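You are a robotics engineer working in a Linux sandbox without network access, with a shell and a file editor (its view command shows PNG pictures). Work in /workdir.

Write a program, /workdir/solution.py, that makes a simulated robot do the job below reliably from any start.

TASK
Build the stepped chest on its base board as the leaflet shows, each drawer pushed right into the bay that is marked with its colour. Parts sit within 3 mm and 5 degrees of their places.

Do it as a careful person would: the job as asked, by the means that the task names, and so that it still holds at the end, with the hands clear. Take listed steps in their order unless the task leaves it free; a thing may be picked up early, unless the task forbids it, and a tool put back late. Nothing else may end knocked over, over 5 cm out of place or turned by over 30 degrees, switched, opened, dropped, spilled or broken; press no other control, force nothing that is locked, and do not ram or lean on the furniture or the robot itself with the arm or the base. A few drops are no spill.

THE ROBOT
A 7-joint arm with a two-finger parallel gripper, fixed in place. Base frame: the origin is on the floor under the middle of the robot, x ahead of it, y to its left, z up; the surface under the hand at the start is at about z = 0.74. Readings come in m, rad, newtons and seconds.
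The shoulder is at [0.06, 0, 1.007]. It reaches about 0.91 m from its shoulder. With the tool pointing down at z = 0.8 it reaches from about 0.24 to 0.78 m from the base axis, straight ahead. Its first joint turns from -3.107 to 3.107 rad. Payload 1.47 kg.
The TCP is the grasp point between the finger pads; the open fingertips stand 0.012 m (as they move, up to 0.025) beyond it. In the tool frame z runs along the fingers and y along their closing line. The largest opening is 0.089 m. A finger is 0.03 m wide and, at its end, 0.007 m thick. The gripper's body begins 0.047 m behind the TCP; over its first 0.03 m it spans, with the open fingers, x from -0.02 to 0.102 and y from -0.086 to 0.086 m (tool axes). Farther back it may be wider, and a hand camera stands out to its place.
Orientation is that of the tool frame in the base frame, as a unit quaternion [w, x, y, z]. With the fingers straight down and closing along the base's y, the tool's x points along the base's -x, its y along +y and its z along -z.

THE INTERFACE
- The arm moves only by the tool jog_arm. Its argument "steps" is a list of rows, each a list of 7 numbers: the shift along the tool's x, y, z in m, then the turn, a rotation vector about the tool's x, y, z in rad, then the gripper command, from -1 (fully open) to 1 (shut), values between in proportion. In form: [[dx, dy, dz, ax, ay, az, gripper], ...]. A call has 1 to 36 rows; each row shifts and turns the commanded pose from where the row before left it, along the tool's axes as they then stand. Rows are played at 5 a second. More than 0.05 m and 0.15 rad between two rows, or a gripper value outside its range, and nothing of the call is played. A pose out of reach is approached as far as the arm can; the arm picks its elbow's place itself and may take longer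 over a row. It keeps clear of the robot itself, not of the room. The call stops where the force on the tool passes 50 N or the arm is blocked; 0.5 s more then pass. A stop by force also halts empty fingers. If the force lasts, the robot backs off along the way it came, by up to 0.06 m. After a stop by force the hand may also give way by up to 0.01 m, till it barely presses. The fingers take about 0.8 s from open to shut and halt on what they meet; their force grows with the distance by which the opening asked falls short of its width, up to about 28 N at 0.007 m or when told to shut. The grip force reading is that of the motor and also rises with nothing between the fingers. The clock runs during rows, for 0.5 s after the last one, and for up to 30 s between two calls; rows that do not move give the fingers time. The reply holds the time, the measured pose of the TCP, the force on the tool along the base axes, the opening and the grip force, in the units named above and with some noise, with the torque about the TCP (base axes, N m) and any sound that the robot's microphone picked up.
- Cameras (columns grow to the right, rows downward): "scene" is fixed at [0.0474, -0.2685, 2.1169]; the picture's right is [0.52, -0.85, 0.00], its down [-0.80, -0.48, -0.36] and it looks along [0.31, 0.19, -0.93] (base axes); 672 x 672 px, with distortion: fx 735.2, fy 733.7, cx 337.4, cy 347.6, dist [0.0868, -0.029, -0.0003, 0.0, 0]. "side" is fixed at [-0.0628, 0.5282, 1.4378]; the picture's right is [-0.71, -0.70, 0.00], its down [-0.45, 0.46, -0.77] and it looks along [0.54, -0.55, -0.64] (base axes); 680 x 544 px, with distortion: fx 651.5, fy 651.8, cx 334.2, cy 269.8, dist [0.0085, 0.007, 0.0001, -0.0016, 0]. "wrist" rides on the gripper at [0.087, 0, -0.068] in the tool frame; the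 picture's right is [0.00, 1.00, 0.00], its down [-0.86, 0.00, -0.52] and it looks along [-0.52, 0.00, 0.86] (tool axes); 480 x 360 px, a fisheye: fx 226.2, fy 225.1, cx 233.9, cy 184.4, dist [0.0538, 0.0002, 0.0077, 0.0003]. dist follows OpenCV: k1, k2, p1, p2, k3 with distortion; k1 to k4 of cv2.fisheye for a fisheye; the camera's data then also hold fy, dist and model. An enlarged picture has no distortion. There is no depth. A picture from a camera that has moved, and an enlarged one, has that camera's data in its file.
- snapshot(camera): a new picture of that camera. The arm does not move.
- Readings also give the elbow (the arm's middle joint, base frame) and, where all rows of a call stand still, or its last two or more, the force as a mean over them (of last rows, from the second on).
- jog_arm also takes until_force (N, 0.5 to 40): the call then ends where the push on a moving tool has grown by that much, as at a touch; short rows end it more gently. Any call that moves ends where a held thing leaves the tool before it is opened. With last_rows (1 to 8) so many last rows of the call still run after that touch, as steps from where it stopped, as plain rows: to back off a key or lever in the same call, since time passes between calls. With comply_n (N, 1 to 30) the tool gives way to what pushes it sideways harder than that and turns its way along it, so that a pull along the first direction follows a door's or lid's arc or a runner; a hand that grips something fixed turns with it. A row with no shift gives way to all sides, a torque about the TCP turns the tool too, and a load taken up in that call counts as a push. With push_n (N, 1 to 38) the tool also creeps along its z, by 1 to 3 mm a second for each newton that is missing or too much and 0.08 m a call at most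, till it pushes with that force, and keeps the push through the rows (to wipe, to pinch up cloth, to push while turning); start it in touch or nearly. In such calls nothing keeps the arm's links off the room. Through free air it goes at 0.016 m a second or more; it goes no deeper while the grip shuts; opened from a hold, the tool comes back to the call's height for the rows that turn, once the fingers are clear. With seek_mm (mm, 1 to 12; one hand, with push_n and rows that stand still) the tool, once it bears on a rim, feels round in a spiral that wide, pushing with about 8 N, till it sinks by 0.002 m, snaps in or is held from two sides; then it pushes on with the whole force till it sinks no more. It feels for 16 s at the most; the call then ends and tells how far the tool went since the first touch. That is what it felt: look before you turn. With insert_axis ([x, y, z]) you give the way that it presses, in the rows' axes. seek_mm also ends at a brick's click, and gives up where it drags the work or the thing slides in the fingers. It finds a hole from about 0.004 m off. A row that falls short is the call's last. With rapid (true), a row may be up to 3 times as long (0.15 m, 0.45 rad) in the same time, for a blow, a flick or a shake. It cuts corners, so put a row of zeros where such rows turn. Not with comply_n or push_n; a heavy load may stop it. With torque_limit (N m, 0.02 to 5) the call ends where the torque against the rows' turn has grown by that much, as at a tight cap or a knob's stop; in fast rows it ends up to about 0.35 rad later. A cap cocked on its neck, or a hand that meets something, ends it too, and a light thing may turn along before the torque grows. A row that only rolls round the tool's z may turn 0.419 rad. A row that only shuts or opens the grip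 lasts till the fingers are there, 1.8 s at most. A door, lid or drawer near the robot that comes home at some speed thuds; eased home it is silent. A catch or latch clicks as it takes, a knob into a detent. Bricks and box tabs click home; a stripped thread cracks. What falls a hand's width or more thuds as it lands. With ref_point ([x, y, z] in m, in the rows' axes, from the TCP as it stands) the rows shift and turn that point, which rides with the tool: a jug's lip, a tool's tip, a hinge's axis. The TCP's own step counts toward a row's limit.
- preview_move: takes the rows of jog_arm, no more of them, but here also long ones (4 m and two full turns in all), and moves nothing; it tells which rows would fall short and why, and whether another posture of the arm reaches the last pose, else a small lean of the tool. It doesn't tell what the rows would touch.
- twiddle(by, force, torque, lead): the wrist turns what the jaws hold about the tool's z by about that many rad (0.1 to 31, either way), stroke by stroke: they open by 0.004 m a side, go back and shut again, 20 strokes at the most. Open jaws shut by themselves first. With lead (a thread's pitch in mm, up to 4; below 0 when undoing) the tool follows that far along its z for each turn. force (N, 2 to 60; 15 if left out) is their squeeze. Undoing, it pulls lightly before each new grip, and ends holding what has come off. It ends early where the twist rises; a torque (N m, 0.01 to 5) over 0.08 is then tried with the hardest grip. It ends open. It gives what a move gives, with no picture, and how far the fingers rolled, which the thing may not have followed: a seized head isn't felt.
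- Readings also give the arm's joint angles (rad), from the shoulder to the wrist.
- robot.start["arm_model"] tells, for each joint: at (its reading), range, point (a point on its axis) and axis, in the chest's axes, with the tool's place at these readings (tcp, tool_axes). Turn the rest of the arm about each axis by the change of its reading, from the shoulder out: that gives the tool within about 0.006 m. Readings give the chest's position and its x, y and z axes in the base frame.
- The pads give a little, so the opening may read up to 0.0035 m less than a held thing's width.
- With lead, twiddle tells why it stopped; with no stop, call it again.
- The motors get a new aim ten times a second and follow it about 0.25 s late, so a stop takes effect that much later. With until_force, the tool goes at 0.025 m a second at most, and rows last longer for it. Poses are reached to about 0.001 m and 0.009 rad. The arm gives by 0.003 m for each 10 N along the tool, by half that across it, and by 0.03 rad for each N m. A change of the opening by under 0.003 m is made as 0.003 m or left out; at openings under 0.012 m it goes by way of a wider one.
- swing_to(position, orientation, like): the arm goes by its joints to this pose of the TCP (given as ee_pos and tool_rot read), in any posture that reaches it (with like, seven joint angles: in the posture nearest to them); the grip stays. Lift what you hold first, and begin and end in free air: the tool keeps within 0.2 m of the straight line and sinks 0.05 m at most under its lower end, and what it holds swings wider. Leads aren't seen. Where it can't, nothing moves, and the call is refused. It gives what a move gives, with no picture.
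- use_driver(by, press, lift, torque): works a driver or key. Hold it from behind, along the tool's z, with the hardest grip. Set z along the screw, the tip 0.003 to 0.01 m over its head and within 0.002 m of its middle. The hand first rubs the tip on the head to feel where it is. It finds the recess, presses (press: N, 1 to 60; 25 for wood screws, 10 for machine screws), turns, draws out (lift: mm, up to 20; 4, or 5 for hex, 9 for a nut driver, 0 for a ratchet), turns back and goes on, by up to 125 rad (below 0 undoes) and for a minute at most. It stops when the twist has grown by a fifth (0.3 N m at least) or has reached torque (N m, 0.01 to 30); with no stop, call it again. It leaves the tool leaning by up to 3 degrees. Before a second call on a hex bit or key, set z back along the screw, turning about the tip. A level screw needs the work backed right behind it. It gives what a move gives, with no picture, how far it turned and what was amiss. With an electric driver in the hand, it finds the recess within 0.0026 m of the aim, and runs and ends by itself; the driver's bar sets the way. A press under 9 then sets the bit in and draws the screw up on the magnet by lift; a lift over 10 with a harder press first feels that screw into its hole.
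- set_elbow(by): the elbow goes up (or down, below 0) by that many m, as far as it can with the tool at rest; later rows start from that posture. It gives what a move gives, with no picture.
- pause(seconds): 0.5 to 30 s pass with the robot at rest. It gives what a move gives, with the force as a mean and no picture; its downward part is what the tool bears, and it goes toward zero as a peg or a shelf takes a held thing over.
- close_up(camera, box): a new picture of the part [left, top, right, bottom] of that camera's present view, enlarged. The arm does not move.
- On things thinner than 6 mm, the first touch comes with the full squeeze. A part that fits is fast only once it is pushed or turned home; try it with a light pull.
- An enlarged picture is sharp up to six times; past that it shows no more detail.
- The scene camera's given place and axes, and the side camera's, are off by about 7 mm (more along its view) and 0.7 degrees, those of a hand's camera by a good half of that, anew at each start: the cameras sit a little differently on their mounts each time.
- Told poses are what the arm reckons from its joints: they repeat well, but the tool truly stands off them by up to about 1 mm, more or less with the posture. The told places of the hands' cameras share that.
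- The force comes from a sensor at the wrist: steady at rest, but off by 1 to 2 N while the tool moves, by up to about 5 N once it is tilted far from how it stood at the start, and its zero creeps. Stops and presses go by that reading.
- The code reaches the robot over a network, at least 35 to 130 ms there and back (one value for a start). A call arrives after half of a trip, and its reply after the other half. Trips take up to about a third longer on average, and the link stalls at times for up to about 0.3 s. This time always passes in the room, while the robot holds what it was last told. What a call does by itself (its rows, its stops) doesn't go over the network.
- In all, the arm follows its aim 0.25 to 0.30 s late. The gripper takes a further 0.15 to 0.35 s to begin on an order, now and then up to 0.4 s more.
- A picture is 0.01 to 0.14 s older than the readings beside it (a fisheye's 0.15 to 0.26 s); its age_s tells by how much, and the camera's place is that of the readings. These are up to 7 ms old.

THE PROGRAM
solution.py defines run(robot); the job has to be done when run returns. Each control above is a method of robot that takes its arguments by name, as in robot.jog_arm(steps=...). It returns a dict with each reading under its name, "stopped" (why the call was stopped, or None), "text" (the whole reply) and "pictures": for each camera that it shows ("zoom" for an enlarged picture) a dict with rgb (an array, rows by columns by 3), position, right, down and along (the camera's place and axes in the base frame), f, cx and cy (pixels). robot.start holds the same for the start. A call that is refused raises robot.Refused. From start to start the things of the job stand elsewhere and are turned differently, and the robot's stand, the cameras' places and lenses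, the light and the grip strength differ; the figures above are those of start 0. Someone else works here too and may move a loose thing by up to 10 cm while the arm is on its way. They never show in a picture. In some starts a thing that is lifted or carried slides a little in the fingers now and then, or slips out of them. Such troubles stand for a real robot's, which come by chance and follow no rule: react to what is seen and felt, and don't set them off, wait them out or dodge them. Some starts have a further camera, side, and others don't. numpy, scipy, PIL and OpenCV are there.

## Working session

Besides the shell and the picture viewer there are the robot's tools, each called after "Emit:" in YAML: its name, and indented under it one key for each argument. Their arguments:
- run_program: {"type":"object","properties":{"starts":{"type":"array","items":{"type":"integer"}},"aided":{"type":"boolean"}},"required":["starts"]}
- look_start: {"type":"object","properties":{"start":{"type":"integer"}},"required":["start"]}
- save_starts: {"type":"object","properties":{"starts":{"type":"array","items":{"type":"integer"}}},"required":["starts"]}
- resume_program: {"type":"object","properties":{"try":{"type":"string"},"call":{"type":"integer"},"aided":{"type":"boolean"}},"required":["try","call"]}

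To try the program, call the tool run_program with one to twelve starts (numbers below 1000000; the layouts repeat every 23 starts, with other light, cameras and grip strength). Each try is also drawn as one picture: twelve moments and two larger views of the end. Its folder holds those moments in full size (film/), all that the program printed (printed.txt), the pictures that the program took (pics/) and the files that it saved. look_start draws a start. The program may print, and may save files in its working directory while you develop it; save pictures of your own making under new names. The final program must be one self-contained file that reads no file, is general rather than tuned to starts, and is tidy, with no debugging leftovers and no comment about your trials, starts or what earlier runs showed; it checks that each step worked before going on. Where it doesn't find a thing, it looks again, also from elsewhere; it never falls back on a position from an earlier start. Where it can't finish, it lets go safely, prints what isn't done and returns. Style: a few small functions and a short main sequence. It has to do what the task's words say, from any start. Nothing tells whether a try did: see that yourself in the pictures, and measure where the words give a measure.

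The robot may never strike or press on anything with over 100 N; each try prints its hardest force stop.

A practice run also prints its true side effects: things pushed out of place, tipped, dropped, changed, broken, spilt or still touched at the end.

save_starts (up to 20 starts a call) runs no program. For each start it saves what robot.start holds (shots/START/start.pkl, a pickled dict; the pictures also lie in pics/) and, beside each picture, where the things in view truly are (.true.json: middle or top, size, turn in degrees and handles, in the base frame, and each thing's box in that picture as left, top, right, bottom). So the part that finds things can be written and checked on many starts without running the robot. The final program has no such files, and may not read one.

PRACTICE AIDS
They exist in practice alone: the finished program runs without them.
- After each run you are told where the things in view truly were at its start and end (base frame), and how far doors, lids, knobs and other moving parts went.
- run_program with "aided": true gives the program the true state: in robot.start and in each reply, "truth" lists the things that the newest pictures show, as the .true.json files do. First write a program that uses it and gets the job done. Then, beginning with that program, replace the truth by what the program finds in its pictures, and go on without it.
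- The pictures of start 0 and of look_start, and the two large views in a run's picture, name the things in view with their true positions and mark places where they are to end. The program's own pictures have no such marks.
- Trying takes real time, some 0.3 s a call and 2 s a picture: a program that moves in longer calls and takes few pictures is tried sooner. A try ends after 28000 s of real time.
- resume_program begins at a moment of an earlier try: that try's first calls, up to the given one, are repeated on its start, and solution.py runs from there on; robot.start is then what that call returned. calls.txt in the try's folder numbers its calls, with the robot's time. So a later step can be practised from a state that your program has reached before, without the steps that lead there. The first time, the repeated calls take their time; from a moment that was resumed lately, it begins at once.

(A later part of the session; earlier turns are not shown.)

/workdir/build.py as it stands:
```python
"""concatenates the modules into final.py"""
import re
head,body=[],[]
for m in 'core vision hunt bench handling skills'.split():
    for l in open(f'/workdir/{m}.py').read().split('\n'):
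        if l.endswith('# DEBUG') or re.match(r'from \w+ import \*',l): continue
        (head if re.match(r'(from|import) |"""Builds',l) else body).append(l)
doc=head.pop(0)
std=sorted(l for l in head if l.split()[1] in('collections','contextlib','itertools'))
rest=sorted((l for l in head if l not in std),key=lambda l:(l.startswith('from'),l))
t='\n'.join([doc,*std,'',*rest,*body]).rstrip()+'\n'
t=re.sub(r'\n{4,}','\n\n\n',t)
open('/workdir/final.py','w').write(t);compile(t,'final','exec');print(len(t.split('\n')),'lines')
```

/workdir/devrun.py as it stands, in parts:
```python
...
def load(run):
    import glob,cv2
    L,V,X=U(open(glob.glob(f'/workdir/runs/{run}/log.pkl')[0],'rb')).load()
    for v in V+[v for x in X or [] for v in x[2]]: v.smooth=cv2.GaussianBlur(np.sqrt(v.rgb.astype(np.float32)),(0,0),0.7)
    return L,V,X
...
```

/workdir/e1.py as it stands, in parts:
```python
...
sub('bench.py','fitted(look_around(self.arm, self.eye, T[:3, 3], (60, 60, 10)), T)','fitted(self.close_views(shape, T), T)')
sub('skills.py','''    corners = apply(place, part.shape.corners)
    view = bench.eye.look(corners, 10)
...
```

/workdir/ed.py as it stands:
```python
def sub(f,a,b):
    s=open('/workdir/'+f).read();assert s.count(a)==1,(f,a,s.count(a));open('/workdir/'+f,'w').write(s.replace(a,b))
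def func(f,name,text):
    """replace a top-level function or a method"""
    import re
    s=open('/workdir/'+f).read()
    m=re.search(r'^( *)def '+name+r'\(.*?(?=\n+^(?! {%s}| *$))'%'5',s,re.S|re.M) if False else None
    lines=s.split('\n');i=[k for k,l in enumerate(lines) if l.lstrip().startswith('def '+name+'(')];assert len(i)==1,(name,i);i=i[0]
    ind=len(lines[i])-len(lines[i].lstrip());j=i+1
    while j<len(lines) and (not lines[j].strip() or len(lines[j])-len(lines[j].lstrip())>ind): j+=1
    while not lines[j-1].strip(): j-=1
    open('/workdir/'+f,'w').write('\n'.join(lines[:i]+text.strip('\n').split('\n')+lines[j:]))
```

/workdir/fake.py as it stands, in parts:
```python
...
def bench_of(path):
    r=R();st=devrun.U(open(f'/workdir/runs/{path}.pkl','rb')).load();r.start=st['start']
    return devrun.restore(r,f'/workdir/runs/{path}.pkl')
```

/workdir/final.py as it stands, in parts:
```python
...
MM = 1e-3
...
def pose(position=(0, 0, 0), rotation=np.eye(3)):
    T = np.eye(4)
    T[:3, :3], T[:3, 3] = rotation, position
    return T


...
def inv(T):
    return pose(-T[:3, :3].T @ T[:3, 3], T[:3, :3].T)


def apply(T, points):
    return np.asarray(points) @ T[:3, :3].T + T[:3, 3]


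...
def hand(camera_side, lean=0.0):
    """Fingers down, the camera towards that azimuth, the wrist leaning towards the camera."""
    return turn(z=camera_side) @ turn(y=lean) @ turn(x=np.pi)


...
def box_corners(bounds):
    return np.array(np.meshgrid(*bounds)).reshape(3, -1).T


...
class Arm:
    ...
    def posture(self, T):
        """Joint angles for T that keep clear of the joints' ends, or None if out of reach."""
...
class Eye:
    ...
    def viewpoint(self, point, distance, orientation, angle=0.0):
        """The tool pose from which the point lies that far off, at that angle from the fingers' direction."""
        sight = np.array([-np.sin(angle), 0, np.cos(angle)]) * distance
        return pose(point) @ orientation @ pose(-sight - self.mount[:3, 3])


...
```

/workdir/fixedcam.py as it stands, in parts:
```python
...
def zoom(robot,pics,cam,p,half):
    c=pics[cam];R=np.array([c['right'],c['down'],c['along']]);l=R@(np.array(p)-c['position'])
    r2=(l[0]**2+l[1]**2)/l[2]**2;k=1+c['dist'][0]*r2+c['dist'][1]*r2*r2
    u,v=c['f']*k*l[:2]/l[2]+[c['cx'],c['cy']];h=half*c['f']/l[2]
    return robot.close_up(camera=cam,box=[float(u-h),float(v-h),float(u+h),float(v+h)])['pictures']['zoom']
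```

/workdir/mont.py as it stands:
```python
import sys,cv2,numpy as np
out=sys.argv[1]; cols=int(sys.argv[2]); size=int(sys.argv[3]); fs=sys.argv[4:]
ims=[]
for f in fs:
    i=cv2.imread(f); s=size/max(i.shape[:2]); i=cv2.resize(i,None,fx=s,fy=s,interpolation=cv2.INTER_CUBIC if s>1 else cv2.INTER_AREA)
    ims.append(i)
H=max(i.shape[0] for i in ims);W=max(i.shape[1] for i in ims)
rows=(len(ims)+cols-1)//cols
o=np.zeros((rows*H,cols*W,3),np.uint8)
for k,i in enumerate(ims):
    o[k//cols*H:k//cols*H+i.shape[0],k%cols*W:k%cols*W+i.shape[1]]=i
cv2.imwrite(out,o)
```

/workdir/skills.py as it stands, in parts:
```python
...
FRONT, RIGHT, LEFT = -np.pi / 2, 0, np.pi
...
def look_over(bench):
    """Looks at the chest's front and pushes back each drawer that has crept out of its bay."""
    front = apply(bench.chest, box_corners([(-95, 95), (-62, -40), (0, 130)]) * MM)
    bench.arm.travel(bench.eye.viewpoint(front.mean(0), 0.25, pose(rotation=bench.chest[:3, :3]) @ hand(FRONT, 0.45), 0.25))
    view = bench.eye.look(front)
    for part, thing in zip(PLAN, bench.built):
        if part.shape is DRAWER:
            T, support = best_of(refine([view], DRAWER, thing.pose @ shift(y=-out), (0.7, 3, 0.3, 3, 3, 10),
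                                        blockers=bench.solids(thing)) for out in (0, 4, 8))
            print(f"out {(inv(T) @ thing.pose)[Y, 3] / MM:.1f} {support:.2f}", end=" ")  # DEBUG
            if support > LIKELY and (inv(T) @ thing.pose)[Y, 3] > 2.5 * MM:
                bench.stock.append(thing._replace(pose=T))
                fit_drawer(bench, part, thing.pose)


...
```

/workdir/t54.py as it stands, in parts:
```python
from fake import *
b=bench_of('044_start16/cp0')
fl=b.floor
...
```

```bash
cd /workdir; cat runs/046_start16/dbg.txt; cp $(ls runs/046_start16/pics/*zoom.png | sort -V | tail -1) /tmp/m.png; tail -5 runs/046_start16/trace.txt | cut -c1-160
```

```text
crest str 0.90 c35h0 held 0.84 SLID 0.91 [-0.3 -0.5  1.6  6.  24.4 19.6] held 0.83 SLID 0.99 [  0.1  -0.4  -0.4  -7.   -1.3 -12.5] left 4.1 ok 0.83 1.5  cp20@22 v5
out -0.7 0.47 out 1.6 0.64 out 1.6 0.67 out -0.5 0.65 out 2.1 0.80 out -0.2 0.71 
cpu 3
24 swing_to look_over/travel/swing p[ 462.5 -130.1 1070. ] q-1.16 -0.27 0.73 1.95 0.18 1.40 2.67 w14.1 F[-0.3  0.1 -0.9]  
25 jog_arm look_over/travel/dropping p[ 461.9 -130.5  994. ] q-0.96 -0.52 0.54 2.52 0.66 0.77 2.30 w14.1 F[-0.6  1.1 -1. ]  
27 jog_arm run/finish/travel p[ 461.4 -130.7 1070.2] q-1.13 -0.26 0.71 1.94 0.17 1.41 2.67 w14.1 F[-0.4 -0.1 -1.1]  
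28 swing_to finish/travel/swing p[ 420.    -0.  1100.6] q-0.01 -0.40 0.01 2.05 0.00 1.49 -0.01 w14.1 F[-0.3 -0.1 -0.8]  
29 jog_arm finish/travel/dropping p[ 419.7   -0.3 1099.6] q-0.01 -0.39 0.01 2.05 -0.00 1.49 0.00 w14.1 F[-0.4 -0.1 -0.6]  
```

View /tmp/m.png

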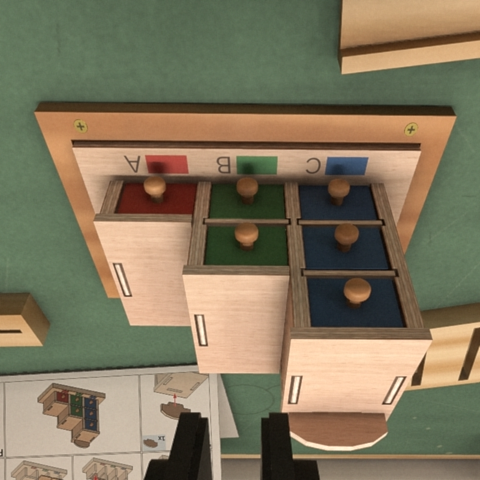

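```bash
cd /workdir; python3 - <<'E'
from ed import *
sub('skills.py',"(inv(T) @ thing.pose)[Y, 3] > 2.5 * MM","(inv(T) @ thing.pose)[Y, 3] > 3.5 * MM")
from fake import *
b=bench_of('044_start16/cp0')
for bx in (.415,.465,.515,.615):
  o=[]
  for by in (-.18,-.03,.02,.17):
    ch=b.chest.copy(); ch[:2,3]=bx,by
    front = apply(ch, box_corners([(-95, 95), (-62, -40), (0, 130)]) * MM)
    T=b.eye.viewpoint(front.mean(0), 0.25, pose(rotation=ch[:3, :3]) @ hand(FRONT, 0.45), 0.25)
    q=b.arm.posture(T); o.append(None if q is None else q[[1,3,5,6]].round(2).tolist())
  print(bx,T[:3,3].round(2).tolist(),o)
E
python3 build.py; python3 lint.py; cp final.py solution.py; cp final.py fallback_047.py
```

```text
0.415 [0.31, 0.17, 0.99] [[-1.16, 2.69, 1.52, 1.59], [-1.41, 2.91, 1.28, 2.42], [-1.44, 2.91, 1.3, -2.44], [-1.2, 2.7, 1.54, -1.61]]
0.465 [0.36, 0.17, 0.99] [[-0.75, 2.67, 0.97, 2.0], [-1.32, 2.79, 1.31, 2.26], [-1.32, 2.8, 1.29, -2.31], [-0.82, 2.67, 1.05, -1.95]]
0.515 [0.41, 0.17, 0.99] [[-0.54, 2.59, 0.76, 2.26], [-1.12, 2.68, 1.15, 2.28], [-1.13, 2.68, 1.16, -2.31], [-0.57, 2.6, 0.77, -2.26]]
0.615 [0.51, 0.17, 0.99] [[-0.23, 2.34, 0.65, 2.4], [-0.69, 2.42, 0.85, 2.41], [-0.73, 2.42, 0.88, -2.41], [-0.25, 2.35, 0.65, -2.4]]
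1770 lines
undefined ['reason', 'refusal']
unused ['_', '__init__']
[]
['        print(f"Stopped: {reason}.")', '        print("Not done:", ", ".join(part.name for part in bench.wanted) or "the last check of the drawers")']
```

Emit:
run_program:
  starts: [18,19,20,21,22,39]

```text
start 18: the program ran to its end; ended at 1120 s after 646 calls; force stops 0; side effects: none; picture: runs/047_start18/film.png
truly, at the start (base frame, m): tall end upright middle [0.725, 0.239, 0.819], turned -78.0 degrees; tall inner upright middle [0.746, 0.14, 0.819], turned -78.0 degrees; medium upright middle [0.715, 0.286, 0.797], turned -78.0 degrees; short upright middle [0.735, 0.191, 0.775], turned -78.0 degrees; tall back panel middle [0.674, -0.286, 0.807], turned -86.0 degrees; medium back panel middle [0.669, -0.216, 0.787], turned -86.0 degrees; short back panel middle [0.679, -0.355, 0.775], turned -86.0 degrees; wide top board middle [0.405, 0.311, 0.764], turned -90.0 degrees; narrow top board middle [0.405, 0.208, 0.764], turned -90.0 degrees; narrow top board middle [0.405, 0.115, 0.764], turned -90.0 degrees; crest strip middle [0.685, -0.425, 0.77], turned -86.0 degrees; blue chest drawer middle [0.565, -0.297, 0.758], turned 57.0 degrees; shelf board middle [0.559, 0.335, 0.763], turned -97.0 degrees; blue chest drawer middle [0.426, -0.237, 0.758], turned -96.0 degrees; shelf board middle [0.548, 0.251, 0.763], turned -97.0 degrees; blue chest drawer middle [0.443, -0.466, 0.758], turned -35.0 degrees
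truly, at the end (base frame, m): tall end upright middle [0.566, 0.056, 0.819], turned -90.0 degrees; tall inner upright middle [0.566, -0.004, 0.819], turned -90.0 degrees; medium upright middle [0.566, -0.061, 0.797], turned -90.0 degrees; short upright middle [0.566, -0.116, 0.775], turned -90.0 degrees; tall back panel middle [0.603, 0.027, 0.821], turned -90.0 degrees; medium back panel middle [0.603, -0.03, 0.799], turned -89.0 degrees; short back panel middle [0.603, -0.087, 0.777], turned 90.0 degrees; wide top board middle [0.566, 0.027, 0.888], turned -90.0 degrees; narrow top board middle [0.566, -0.036, 0.844], turned -91.0 degrees; narrow top board middle [0.566, -0.092, 0.8], turned -90.0 degrees; crest strip middle [0.594, 0.027, 0.9], turned -90.0 degrees; blue chest drawer middle [0.554, 0.027, 0.776], turned -90.0 degrees; shelf board middle [0.561, -0.03, 0.799], turned -90.0 degrees; blue chest drawer middle [0.555, 0.027, 0.864], turned -90.0 degrees; shelf board middle [0.561, 0.027, 0.799], turned -90.0 degrees; blue chest drawer middle [0.555, 0.027, 0.82], turned -90.0 degrees

start 19: the program ran to its end; ended at 1281 s after 730 calls; force stops 0; side effects: none; picture: runs/047_start19/film.png
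truly, at the start (base frame, m): tall end upright middle [0.692, 0.076, 0.819], turned -103.0 degrees; tall inner upright middle [0.67, -0.023, 0.819], turned -103.0 degrees; medium upright middle [0.703, 0.123, 0.797], turned -103.0 degrees; short upright middle [0.681, 0.027, 0.775], turned -103.0 degrees; tall back panel middle [0.557, -0.413, 0.807], turned -90.0 degrees; medium back panel middle [0.558, -0.343, 0.787], turned -90.0 degrees; short back panel middle [0.557, -0.483, 0.775], turned -90.0 degrees; wide top board middle [0.282, 0.29, 0.764], turned -80.0 degrees; narrow top board middle [0.3, 0.188, 0.764], turned -80.0 degrees; narrow top board middle [0.316, 0.096, 0.764], turned -80.0 degrees; crest strip middle [0.556, -0.553, 0.77], turned -90.0 degrees; blue chest drawer middle [0.453, -0.427, 0.758], turned -96.0 degrees; shelf board middle [0.552, 0.237, 0.763], turned -109.0 degrees; blue chest drawer middle [0.336, -0.348, 0.758], turned -93.0 degrees; shelf board middle [0.524, 0.156, 0.763], turned -109.0 degrees; blue chest drawer middle [0.336, -0.525, 0.758], turned 24.0 degrees
truly, at the end (base frame, m): tall end upright middle [0.465, -0.044, 0.819], turned -90.0 degrees; tall inner upright middle [0.465, -0.103, 0.819], turned -90.0 degrees; medium upright middle [0.465, -0.161, 0.797], turned -90.0 degrees; short upright middle [0.465, -0.216, 0.775], turned -90.0 degrees; tall back panel middle [0.502, -0.073, 0.821], turned -90.0 degrees; medium back panel middle [0.502, -0.13, 0.799], turned -90.0 degrees; short back panel middle [0.502, -0.187, 0.777], turned -90.0 degrees; wide top board middle [0.465, -0.073, 0.888], turned -90.0 degrees; narrow top board middle [0.465, -0.136, 0.844], turned -90.0 degrees; narrow top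 board middle [0.464, -0.193, 0.8], turned -90.0 degrees; crest strip middle [0.493, -0.073, 0.9], turned -91.0 degrees; blue chest drawer middle [0.454, -0.073, 0.864], turned -90.0 degrees; shelf board middle [0.459, -0.073, 0.843], turned -90.0 degrees; blue chest drawer middle [0.454, -0.073, 0.82], turned -90.0 degrees; shelf board middle [0.46, -0.073, 0.799], turned -90.0 degrees; blue chest drawer middle [0.454, -0.073, 0.776], turned -90.0 degrees

start 20: the program ran to its end; ended at 1720 s after 976 calls; force stops 0; side effects: none; picture: runs/047_start20/film.png
truly, at the start (base frame, m): tall end upright middle [0.613, 0.32, 0.819], turned -74.0 degrees; tall inner upright middle [0.641, 0.222, 0.819], turned -74.0 degrees; medium upright middle [0.6, 0.366, 0.797], turned -74.0 degrees; short upright middle [0.627, 0.272, 0.775], turned -74.0 degrees; tall back panel middle [0.592, -0.28, 0.807], turned -90.0 degrees; medium back panel middle [0.593, -0.21, 0.787], turned -90.0 degrees; short back panel middle [0.592, -0.35, 0.775], turned -90.0 degrees; wide top board middle [0.323, 0.401, 0.764], turned -82.0 degrees; narrow top board middle [0.338, 0.298, 0.764], turned -82.0 degrees; narrow top board middle [0.351, 0.206, 0.764], turned -82.0 degrees; crest strip middle [0.592, -0.42, 0.77], turned -90.0 degrees; blue chest drawer middle [0.492, -0.291, 0.758], turned -91.0 degrees; shelf board middle [0.453, 0.391, 0.763], turned -82.0 degrees; blue chest drawer middle [0.368, -0.168, 0.758], turned 146.0 degrees; shelf board middle [0.465, 0.307, 0.763], turned -82.0 degrees; blue chest drawer middle [0.379, -0.353, 0.758], turned -70.0 degrees
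truly, at the end (base frame, m): tall end upright middle [0.515, 0.106, 0.819], turned -90.0 degrees; tall inner upright middle [0.515, 0.047, 0.819], turned -90.0 degrees; medium upright middle [0.515, -0.01, 0.797], turned -90.0 degrees; short upright middle [0.515, -0.065, 0.775], turned -90.0 degrees; tall back panel middle [0.552, 0.078, 0.821], turned -90.0 degrees; medium back panel middle [0.552, 0.021, 0.799], turned -90.0 degrees; short back panel middle [0.552, -0.036, 0.777], turned -90.0 degrees; wide top board middle [0.515, 0.077, 0.888], turned -90.0 degrees; narrow top board middle [0.515, 0.015, 0.844], turned -90.0 degrees; narrow top board middle [0.515, -0.042, 0.8], turned -90.0 degrees; crest strip middle [0.543, 0.077, 0.9], turned -90.0 degrees; blue chest drawer middle [0.504, 0.078, 0.776], turned -90.0 degrees; shelf board middle [0.51, 0.02, 0.799], turned 90.0 degrees; blue chest drawer middle [0.504, 0.078, 0.864], turned -90.0 degrees; shelf board middle [0.51, 0.078, 0.799], turned -90.0 degrees; blue chest drawer middle [0.504, 0.077, 0.82], turned -90.0 degrees

start 21: the program ran to its end; ended at 1236 s after 727 calls; force stops 0; side effects: none; picture: runs/047_start21/film.png
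truly, at the start (base frame, m): tall end upright middle [0.695, 0.211, 0.819], turned -80.0 degrees; tall inner upright middle [0.712, 0.111, 0.819], turned -80.0 degrees; medium upright middle [0.687, 0.258, 0.797], turned -80.0 degrees; short upright middle [0.703, 0.162, 0.775], turned -80.0 degrees; tall back panel middle [0.685, -0.293, 0.807], turned -92.0 degrees; medium back panel middle [0.687, -0.223, 0.787], turned -92.0 degrees; short back panel middle [0.683, -0.363, 0.775], turned -92.0 degrees; wide top board middle [0.407, 0.299, 0.764], turned -100.0 degrees; narrow top board middle [0.389, 0.197, 0.764], turned -100.0 degrees; narrow top board middle [0.374, 0.106, 0.764], turned -100.0 degrees; crest strip middle [0.681, -0.433, 0.77], turned -92.0 degrees; blue chest drawer middle [0.576, -0.353, 0.758], turned -92.0 degrees; shelf board middle [0.548, 0.343, 0.763], turned -86.0 degrees; blue chest drawer middle [0.401, -0.194, 0.758], turned -59.0 degrees; shelf board middle [0.554, 0.258, 0.763], turned -86.0 degrees; blue chest drawer middle [0.435, -0.504, 0.758], turned -62.0 degrees
truly, at the end (base frame, m): tall end upright middle [0.566, 0.006, 0.819], turned -90.0 degrees; tall inner upright middle [0.566, -0.053, 0.819], turned -90.0 degrees; medium upright middle [0.566, -0.11, 0.797], turned -90.0 degrees; short upright middle [0.566, -0.165, 0.775], turned -90.0 degrees; tall back panel middle [0.603, -0.022, 0.821], turned -90.0 degrees; medium back panel middle [0.603, -0.079, 0.799], turned -90.0 degrees; short back panel middle [0.603, -0.137, 0.777], turned 90.0 degrees; wide top board middle [0.566, -0.022, 0.888], turned -90.0 degrees; narrow top board middle [0.566, -0.085, 0.844], turned -90.0 degrees; narrow top board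 middle [0.566, -0.142, 0.8], turned -90.0 degrees; crest strip middle [0.594, -0.022, 0.9], turned -90.0 degrees; blue chest drawer middle [0.555, -0.022, 0.864], turned -90.0 degrees; shelf board middle [0.561, -0.08, 0.799], turned -90.0 degrees; blue chest drawer middle [0.554, -0.022, 0.776], turned -90.0 degrees; shelf board middle [0.561, -0.022, 0.843], turned -90.0 degrees; blue chest drawer middle [0.555, -0.023, 0.82], turned -90.0 degrees

start 22: the program ran to its end; ended at 1515 s after 972 calls; force stops 0; side effects: none; picture: runs/047_start22/film.png
truly, at the start (base frame, m): tall end upright middle [0.725, 0.121, 0.819], turned -61.0 degrees; tall inner upright middle [0.774, 0.032, 0.819], turned -61.0 degrees; medium upright middle [0.702, 0.163, 0.797], turned -61.0 degrees; short upright middle [0.749, 0.077, 0.775], turned -61.0 degrees; tall back panel middle [0.657, -0.42, 0.807], turned -96.0 degrees; medium back panel middle [0.664, -0.35, 0.787], turned -96.0 degrees; short back panel middle [0.65, -0.489, 0.775], turned -96.0 degrees; wide top board middle [0.392, 0.29, 0.764], turned -88.0 degrees; narrow top board middle [0.395, 0.186, 0.764], turned -88.0 degrees; narrow top board middle [0.398, 0.093, 0.764], turned -88.0 degrees; crest strip middle [0.643, -0.559, 0.77], turned -96.0 degrees; blue chest drawer middle [0.548, -0.436, 0.758], turned 98.0 degrees; shelf board middle [0.504, 0.28, 0.763], turned -90.0 degrees; blue chest drawer middle [0.437, -0.307, 0.758], turned -109.0 degrees; shelf board middle [0.504, 0.195, 0.763], turned -90.0 degrees; blue chest drawer middle [0.393, -0.498, 0.758], turned -86.0 degrees
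truly, at the end (base frame, m): tall end upright middle [0.566, -0.044, 0.819], turned -90.0 degrees; tall inner upright middle [0.566, -0.103, 0.819], turned -90.0 degrees; medium upright middle [0.566, -0.16, 0.797], turned -90.0 degrees; short upright middle [0.566, -0.215, 0.775], turned -90.0 degrees; tall back panel middle [0.603, -0.072, 0.821], turned 90.0 degrees; medium back panel middle [0.603, -0.129, 0.799], turned -90.0 degrees; short back panel middle [0.603, -0.186, 0.777], turned 90.0 degrees; wide top board middle [0.566, -0.072, 0.888], turned -90.0 degrees; narrow top board middle [0.566, -0.192, 0.8], turned -90.0 degrees; narrow top board middle [0.566, -0.135, 0.844], turned -90.0 degrees; crest strip middle [0.595, -0.072, 0.9], turned -90.0 degrees; blue chest drawer middle [0.555, -0.072, 0.864], turned -90.0 degrees; shelf board middle [0.561, -0.13, 0.799], turned -90.0 degrees; blue chest drawer middle [0.555, -0.073, 0.82], turned -90.0 degrees; shelf board middle [0.562, -0.072, 0.843], turned -90.0 degrees; blue chest drawer middle [0.554, -0.072, 0.776], turned -90.0 degrees

start 39: the program ran to its end; ended at 2949 s after 2095 calls; force stops 0; side effects: none; picture: runs/047_start39/film.png
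truly, at the start (base frame, m): tall end upright middle [0.716, 0.047, 0.819], turned -77.0 degrees; tall inner upright middle [0.739, -0.052, 0.819], turned -77.0 degrees; medium upright middle [0.704, 0.094, 0.797], turned -77.0 degrees; short upright middle [0.727, -0.001, 0.775], turned -77.0 degrees; tall back panel middle [0.666, -0.437, 0.807], turned -88.0 degrees; medium back panel middle [0.664, -0.367, 0.787], turned -88.0 degrees; short back panel middle [0.668, -0.507, 0.775], turned -88.0 degrees; wide top board middle [0.408, 0.15, 0.764], turned -83.0 degrees; narrow top board middle [0.42, 0.047, 0.764], turned -83.0 degrees; narrow top board middle [0.431, -0.045, 0.764], turned -83.0 degrees; crest strip middle [0.669, -0.577, 0.77], turned -88.0 degrees; blue chest drawer middle [0.556, -0.42, 0.758], turned -98.0 degrees; shelf board middle [0.529, 0.272, 0.763], turned -91.0 degrees; blue chest drawer middle [0.422, -0.32, 0.758], turned -169.0 degrees; shelf board middle [0.527, 0.187, 0.763], turned -91.0 degrees; blue chest drawer middle [0.434, -0.545, 0.758], turned -84.0 degrees
truly, at the end (base frame, m): tall end upright middle [0.566, -0.044, 0.819], turned -90.0 degrees; tall inner upright middle [0.566, -0.103, 0.819], turned -90.0 degrees; medium upright middle [0.566, -0.16, 0.797], turned -90.0 degrees; short upright middle [0.566, -0.215, 0.775], turned -90.0 degrees; tall back panel middle [0.603, -0.072, 0.821], turned 90.0 degrees; medium back panel middle [0.603, -0.129, 0.799], turned 90.0 degrees; short back panel middle [0.603, -0.187, 0.777], turned 90.0 degrees; wide top board middle [0.566, -0.073, 0.888], turned -90.0 degrees; narrow top board middle [0.566, -0.192, 0.8], turned -90.0 degrees; narrow top board middle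 [0.566, -0.135, 0.844], turned -90.0 degrees; crest strip middle [0.595, -0.073, 0.9], turned -90.0 degrees; blue chest drawer middle [0.555, -0.073, 0.864], turned -90.0 degrees; shelf board middle [0.561, -0.072, 0.843], turned -90.0 degrees; blue chest drawer middle [0.555, -0.072, 0.776], turned -90.0 degrees; shelf board middle [0.557, -0.129, 0.799], turned -90.0 degrees; blue chest drawer middle [0.555, -0.073, 0.82], turned -90.0 degrees
```

```bash
cd /workdir; for k in 18 19 20 21 22 39; do echo $k $(cat runs/047_start$k/printed.txt); done; python3 - <<'E'
import glob,cv2,numpy as np,re
ims=[]
for k in (18,19,20,21,22,39):
    f=sorted(glob.glob(f'runs/047_start{k}/pics/*zoom.png'),key=lambda s:int(re.findall(r'(\d+)_zoom',s)[0]))[-1]
    i=cv2.rotate(cv2.imread(f),cv2.ROTATE_180)[40:400]; ims.append(i); print(f,i.shape)
cv2.imwrite('/tmp/m.png',np.vstack([np.hstack(ims[:3]),np.hstack(ims[3:])]))
E
cat > fronts.py <<'E'
import glob,cv2,numpy as np,re,sys
ims=[]
for d in sys.argv[1:]:
    f=sorted(glob.glob(f'runs/{d}/pics/*zoom.png'),key=lambda s:int(re.findall(r'(\d+)_zoom',s)[0]))[-1]
    i=cv2.resize(cv2.rotate(cv2.imread(f),cv2.ROTATE_180),(480,480))[20:380].copy(); cv2.putText(i,d,(5,20),0,.6,(255,255,255),2); ims.append(i)
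while len(ims)%3: ims.append(ims[0]*0)
cv2.imwrite('/tmp/m.png',np.vstack([np.hstack(ims[k:k+3]) for k in range(0,len(ims),3)]))
E
```

```text
18
19
20
21
22
39
runs/047_start18/pics/699_zoom.png (360, 480, 3)
runs/047_start19/pics/782_zoom.png (360, 480, 3)
runs/047_start20/pics/1028_zoom.png (360, 480, 3)
runs/047_start21/pics/783_zoom.png (360, 480, 3)
runs/047_start22/pics/1032_zoom.png (360, 480, 3)
runs/047_start39/pics/2168_zoom.png (360, 480, 3)
```

View /tmp/m.png

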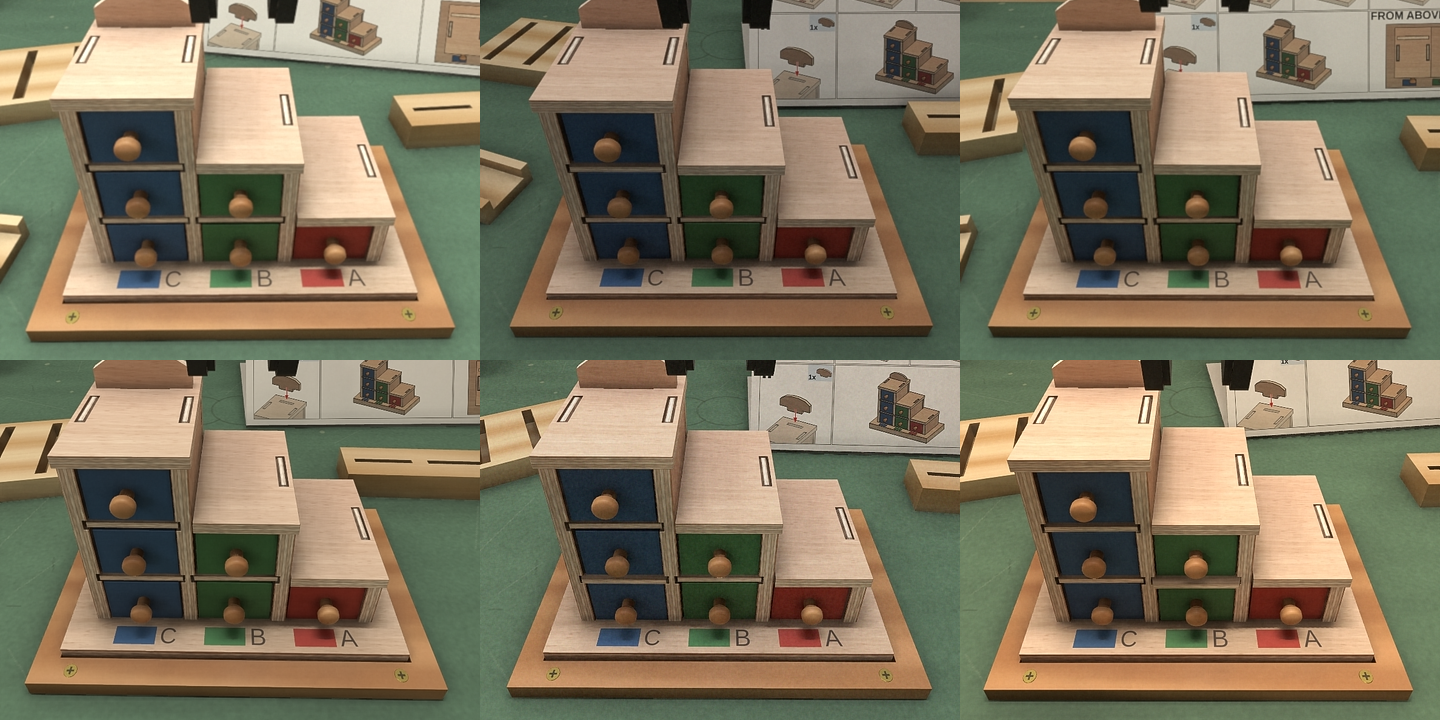

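```bash
cd /workdir; head -3 runs/047_start39/calls.txt; ls runs/047_start39/pics | grep -c zoom.png; python3 - <<'E'
import glob,json,re,numpy as np
fs=sorted(glob.glob('runs/047_start39/pics/*zoom.json'),key=lambda s:int(re.findall(r'(\d+)_zoom',s)[0]))
print(json.load(open(fs[30])).keys())
out=[]
for f in fs:
    j=json.load(open(f)); p=np.array(j['position']); a=np.array(j['along'])
    n=int(re.findall(r'(\d+)_zoom',f)[0])
    out.append((n,round(-(p[1]+.13)*1e3),round((p[0]-.566)*1e3),round((p[2]-.758)*1e3)))
# compress: print only runs
last=None;s=''
for o in out:
    if last is None or np.linalg.norm(np.subtract(o[1:],last[1:]))>45: s+=f"\n"[:0]+f" {o[0]}:{o[1]},{o[2]},{o[3]}"
    else: s+='.'
    last=o
print(s)
E
```

```text
1 1.1 s jog_arm
2 4.9 s swing_to
3 6.2 s jog_arm
524
dict_keys(['position', 'right', 'down', 'along', 'f', 'cx', 'cy', 'age_s'])
 5:-129,-46,452 8:147,111,232 10:22,-106,271 13:-132,-8,273 15:128,-8,272 18:-3,140,239 21:-27,-105,271 23:-152,112,233 28:-320,-41,452. 33:1,-41,452. 38:320,-41,452. 43:-190,18,305 48:-57,49,306 54:278,-27,306 59:418,-162,308 64:-156,65,252 73:-86,-88,225... 90:-59,87,250 99:-29,-89,227... 117:-205,54,207 125:29,-88,183... 142:-107,76,164 150:88,-88,139... 165:198,97,205 183:54,81,307. 187:53,36,296 192:55,80,307. 208:53,35,297 210:54,81,309 214:53,37,297... 238:53,36,301 244:53,36,218 249:150,95,197 260:191,28,396 264:306,-54,388 267:200,51,362 270:63,90,388 273:116,-114,380 277:192,25,395 280:306,-53,386 283:202,51,362 286:66,89,387 289:118,-115,379 294:139,97,181 308:102,81,281. 315:100,36,274 321:101,36,189 326:264,98,111 344:172,79,159. 348:164,35,148 350:166,81,159 353:164,37,148 355:166,81,159....... 388:165,36,148 390:166,80,158 396:166,35,147 398:167,82,160... 416:166,81,158. 424:167,36,147 426:166,81,158....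 449:164,36,148 451:166,81,159 458:162,36,149... 471:169,35,147 475:168,81,159. 482:166,36,146 486:168,81,157.... 505:166,36,146 509:168,81,158. 514:170,36,145 516:167,81,157 525:170,36,145 529:167,81,158. 533:210,-131,59.... 549:118,-96,395 553:264,-177,387 556:184,30,361 559:-28,-21,387 562:15,-292,380 566:184,-130,146 579:109,-15,396 582:260,-83,387 585:149,80,362 588:-44,50,387 591:21,-217,380 594:113,-71,396 597:264,-146,387 600:179,57,361 603:-34,1,387 606:16,-270,380 611:98,-29,123 620:24,-170,86.. 638:120,-138,396 641:260,-223,389 644:191,-14,362 647:-24,-57,387 650:18,-314,380 654:70,-171,167 664:382,-61,74.. 677:268,-28,396 680:362,-116,387 683:280,-4,361 686:162,47,388 689:172,-156,380 694:262,98,93 711:175,80,142. 725:267,68,68............................................................................................................................................................................................................................................................. 1632:29,146,41.. 1653:105,68,396 1656:232,8,387 1659:114,95,362 1662:-28,112,387 1665:52,-80,380 1669:235,148,147 1676:146,80,211. 1683:145,37,197. 1693:-174,-183,139 1700:78,-25,151... 1725:-90,-82,143 1732:-183,-92,107.. 1749:-181,-106,395 1752:-18,-90,387 1755:-199,36,361 1758:-346,-127,387 1761:-165,-265,380 1765:-174,-181,138 1773:20,-26,194..... 1804:-272,-219,140 1811:-58,-62,236... 1827:-236,-187,113 1834:-58,-244,98... 1854:-405,-182,114 1861:-58,-245,144... 1882:-320,-183,113 1889:-1,-244,99... 1914:58,-170,110 1922:-58,-239,81... 1943:426,-266,110 1950:-58,-238,125... 1970:272,-145,110 1977:-59,-238,169..... 2008:277,-258,111 2014:343,-140,396 2017:450,-262,388 2020:375,-99,361 2023:230,-17,387 2026:179,-287,380 2029:350,-110,396 2032:441,-240,387 2035:364,-86,361 2038:232,6,387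 2041:194,-257,381 2044:389,-165,396 2047:461,-291,387 2050:406,-143,361 2053:297,-47,387 2056:266,-265,380 2060:382,-274,110 2067:-1,-240,81... 2088:380,-128,111 2095:-1,-240,125... 2119:170,-177,111 2126:58,-240,81... 2146:427,103,200 2155:-77,56,303... 2168:0,-213,258
```

View /workdir/runs/047_start39/film.png

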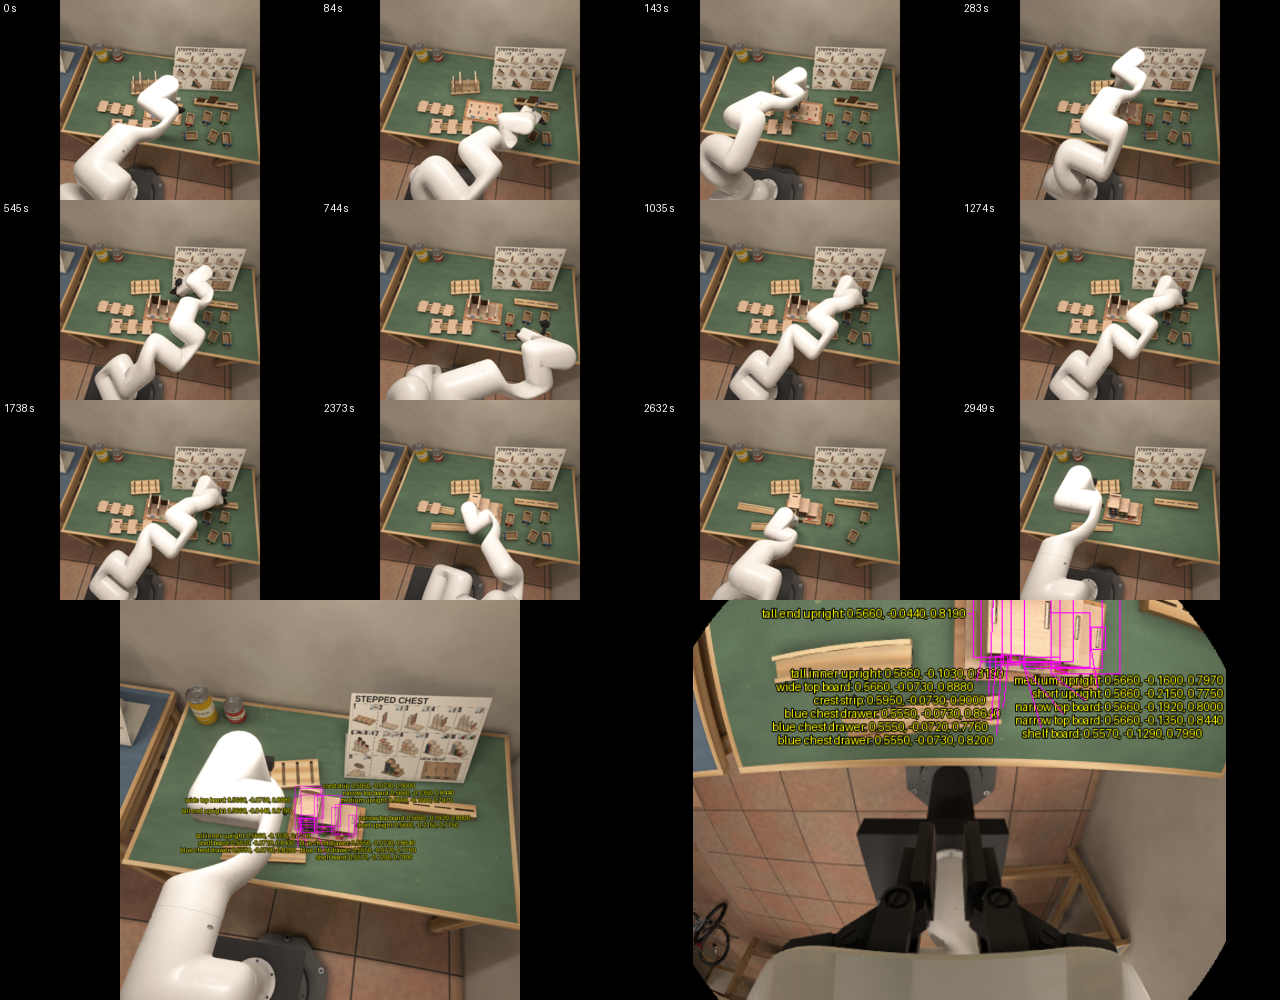

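```bash
cd /workdir; P=runs/047_start39/pics; ls $P/*zoom.png | sed 's/.*\///;s/_zoom.png//' | sort -n | awk '$1>=1882 && $1<=1914 || $1>=2060&&$1<=2119' | tr '\n' ' '; python3 mont.py /tmp/m.png 4 360 $(ls $P/*zoom.png | sed 's/.*\///;s/_zoom.png//' | sort -n | awk '$1>=1883 && $1<1914 || $1>2060&&$1<2119' | sed "s|^|$P/|;s|$|_zoom.png|"); sed -n '1825,1850p' runs/047_start39/calls.txt | tr '\n' ';'
```

```text
1882 1889 1890 1898 1909 1914 2060 2067 2068 2072 2083 2088 2095 2096 2102 2114 2119 1825 2462.0 s jog_arm;1826 2462.1 s close_up;1827 2464.2 s jog_arm;1828 2467.7 s jog_arm;1829 2469.3 s jog_arm;1830 2471.4 s jog_arm;1831 2473.0 s jog_arm;1832 2473.9 s jog_arm;1833 2475.9 s jog_arm;1834 2480.0 s jog_arm;1835 2481.5 s jog_arm;1836 2483.6 s jog_arm;1837 2483.7 s close_up;1838 2486.5 s jog_arm;1839 2489.2 s swing_to;1840 2491.1 s jog_arm;1841 2496.0 s jog_arm;1842 2496.1 s close_up;1843 2497.3 s jog_arm;1844 2499.3 s jog_arm;1845 2501.7 s jog_arm;1846 2503.6 s jog_arm;1847 2503.8 s preview_move;1848 2507.9 s jog_arm;1849 2508.0 s close_up;1850 2509.1 s close_up;
```

View /tmp/m.png

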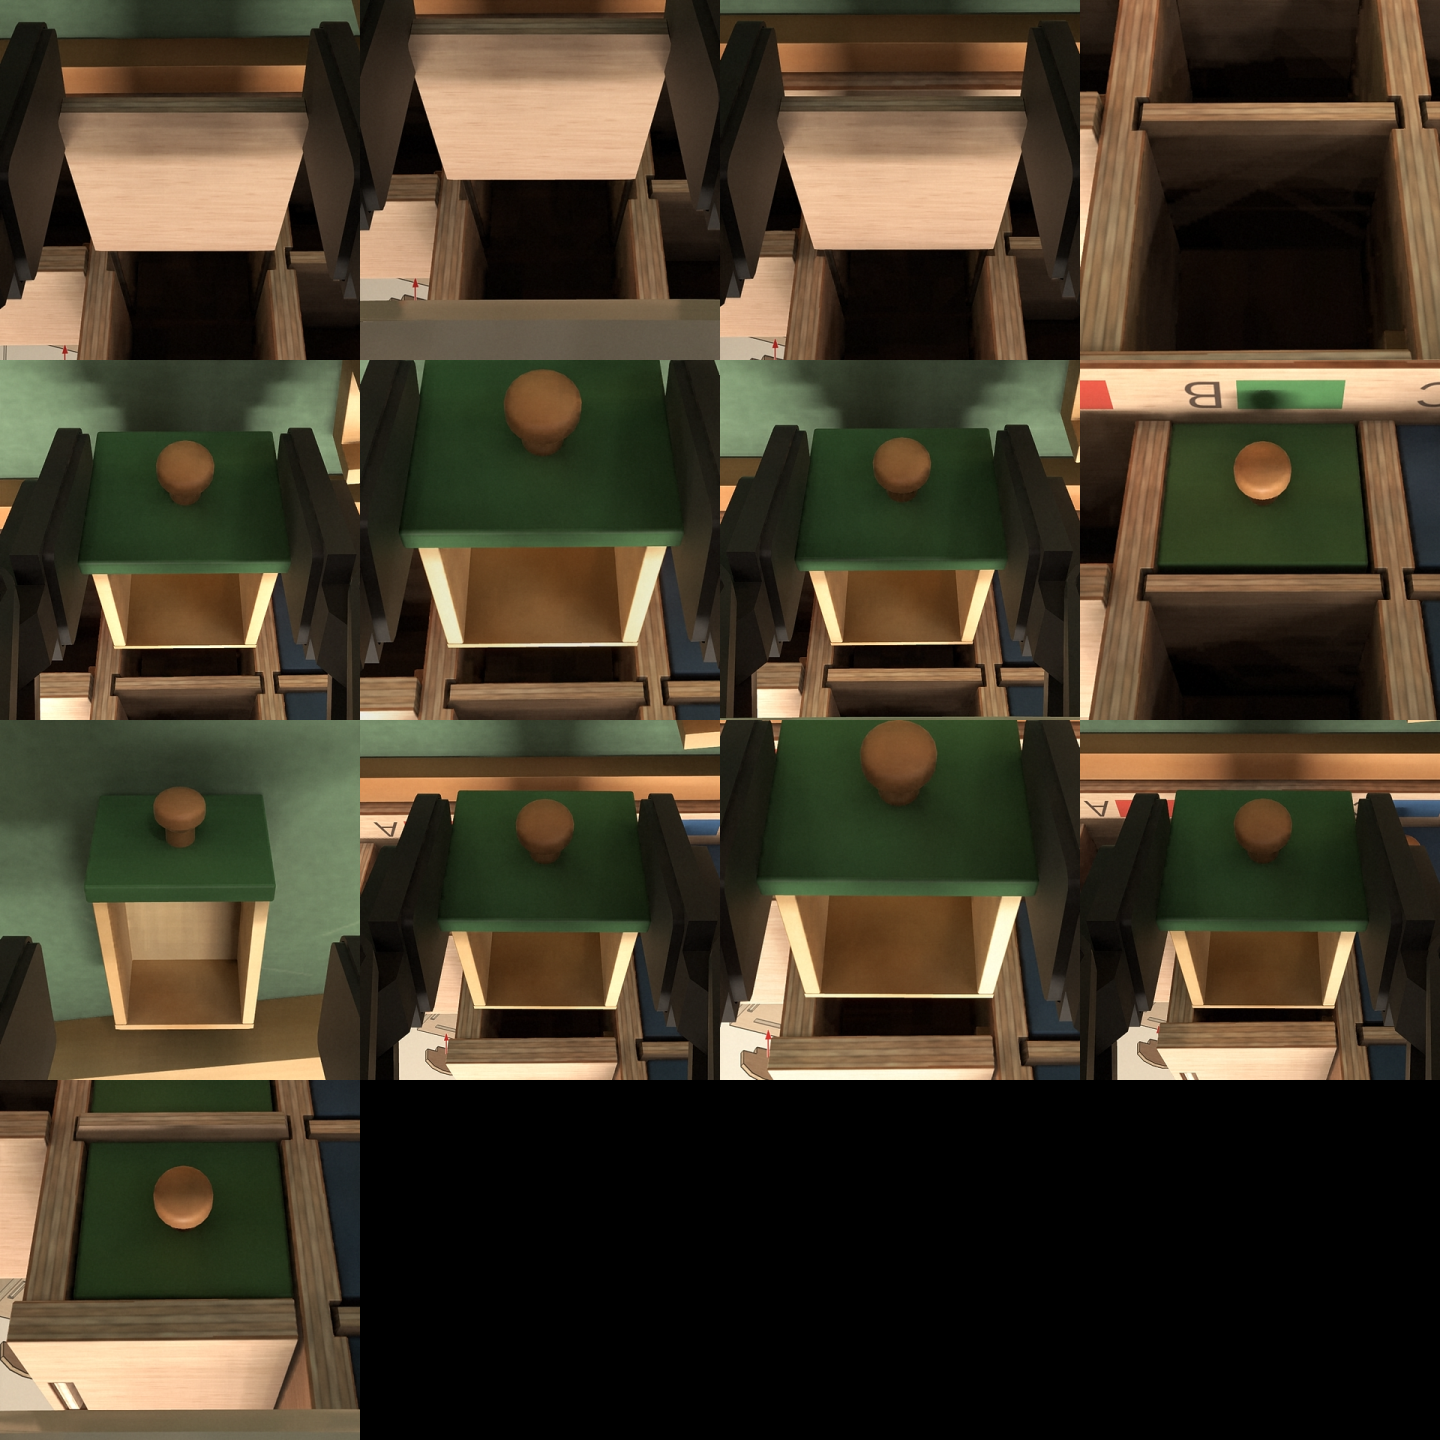

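```bash
cd /workdir; python3 - <<'E'
L=[l.split() for l in open('runs/047_start39/calls.txt')]
t=0;s=''
for i,(n,tt,_,k) in enumerate(L):
    if i>=1988 and i<2075: s+=f"{n}:{k[:4]}{float(tt)-t:.1f} " + ("\n" if k=='swing_to' else '')
    t=float(tt)
print(s)
E
P=runs/047_start39/pics; python3 mont.py /tmp/m.png 3 480 $P/2083_zoom.png $P/2102_zoom.png $P/2114_zoom.png
```

```text
1989:jog_2.1 1990:jog_1.9 1991:prev0.3 1992:jog_5.8 1993:clos0.2 1994:clos1.0 1995:jog_1.1 1996:jog_1.4 1997:jog_1.3 1998:clos0.1 1999:jog_3.1 2000:jog_2.9 2001:jog_1.8 2002:jog_2.1 2003:jog_0.8 2004:jog_2.1 2005:jog_5.3 2006:jog_1.4 2007:jog_2.1 2008:clos0.1 2009:jog_2.7 2010:swin2.2 
2011:jog_2.7 2012:jog_5.6 2013:clos0.2 2014:jog_1.2 2015:jog_2.1 2016:jog_2.9 2017:jog_1.8 2018:prev0.3 2019:jog_6.1 2020:clos0.1 2021:clos0.2 2022:jog_1.0 2023:jog_1.4 2024:jog_1.3 2025:jog_1.2 2026:jog_1.3 2027:clos0.1 2028:jog_3.1 2029:jog_1.1 2030:jog_3.4 2031:jog_1.2 2032:jog_1.9 2033:jog_2.0 2034:jog_0.9 2035:jog_2.1 2036:jog_4.2 2037:jog_1.5 2038:jog_2.5 2039:clos0.1 2040:jog_2.6 2041:swin1.8 
2042:jog_1.9 2043:jog_4.9 2044:clos0.1 2045:jog_1.1 2046:jog_2.1 2047:jog_2.1 2048:jog_1.8 2049:prev0.2 2050:jog_3.3 2051:clos0.1 2052:clos0.3 2053:jog_0.9 2054:jog_1.5 2055:jog_1.4 2056:clos0.2 2057:jog_2.1 2058:jog_2.9 2059:jog_1.8 2060:jog_1.9 2061:jog_0.9 2062:jog_2.0 2063:jog_5.3 2064:jog_1.2 2065:jog_2.3 2066:clos0.1 2067:jog_3.2 2068:swin3.3 
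2069:jog_2.4 2070:jog_5.8 2071:clos0.1 2072:jog_1.2 2073:jog_2.0 2074:jog_2.1 2075:jog_1.9 
```

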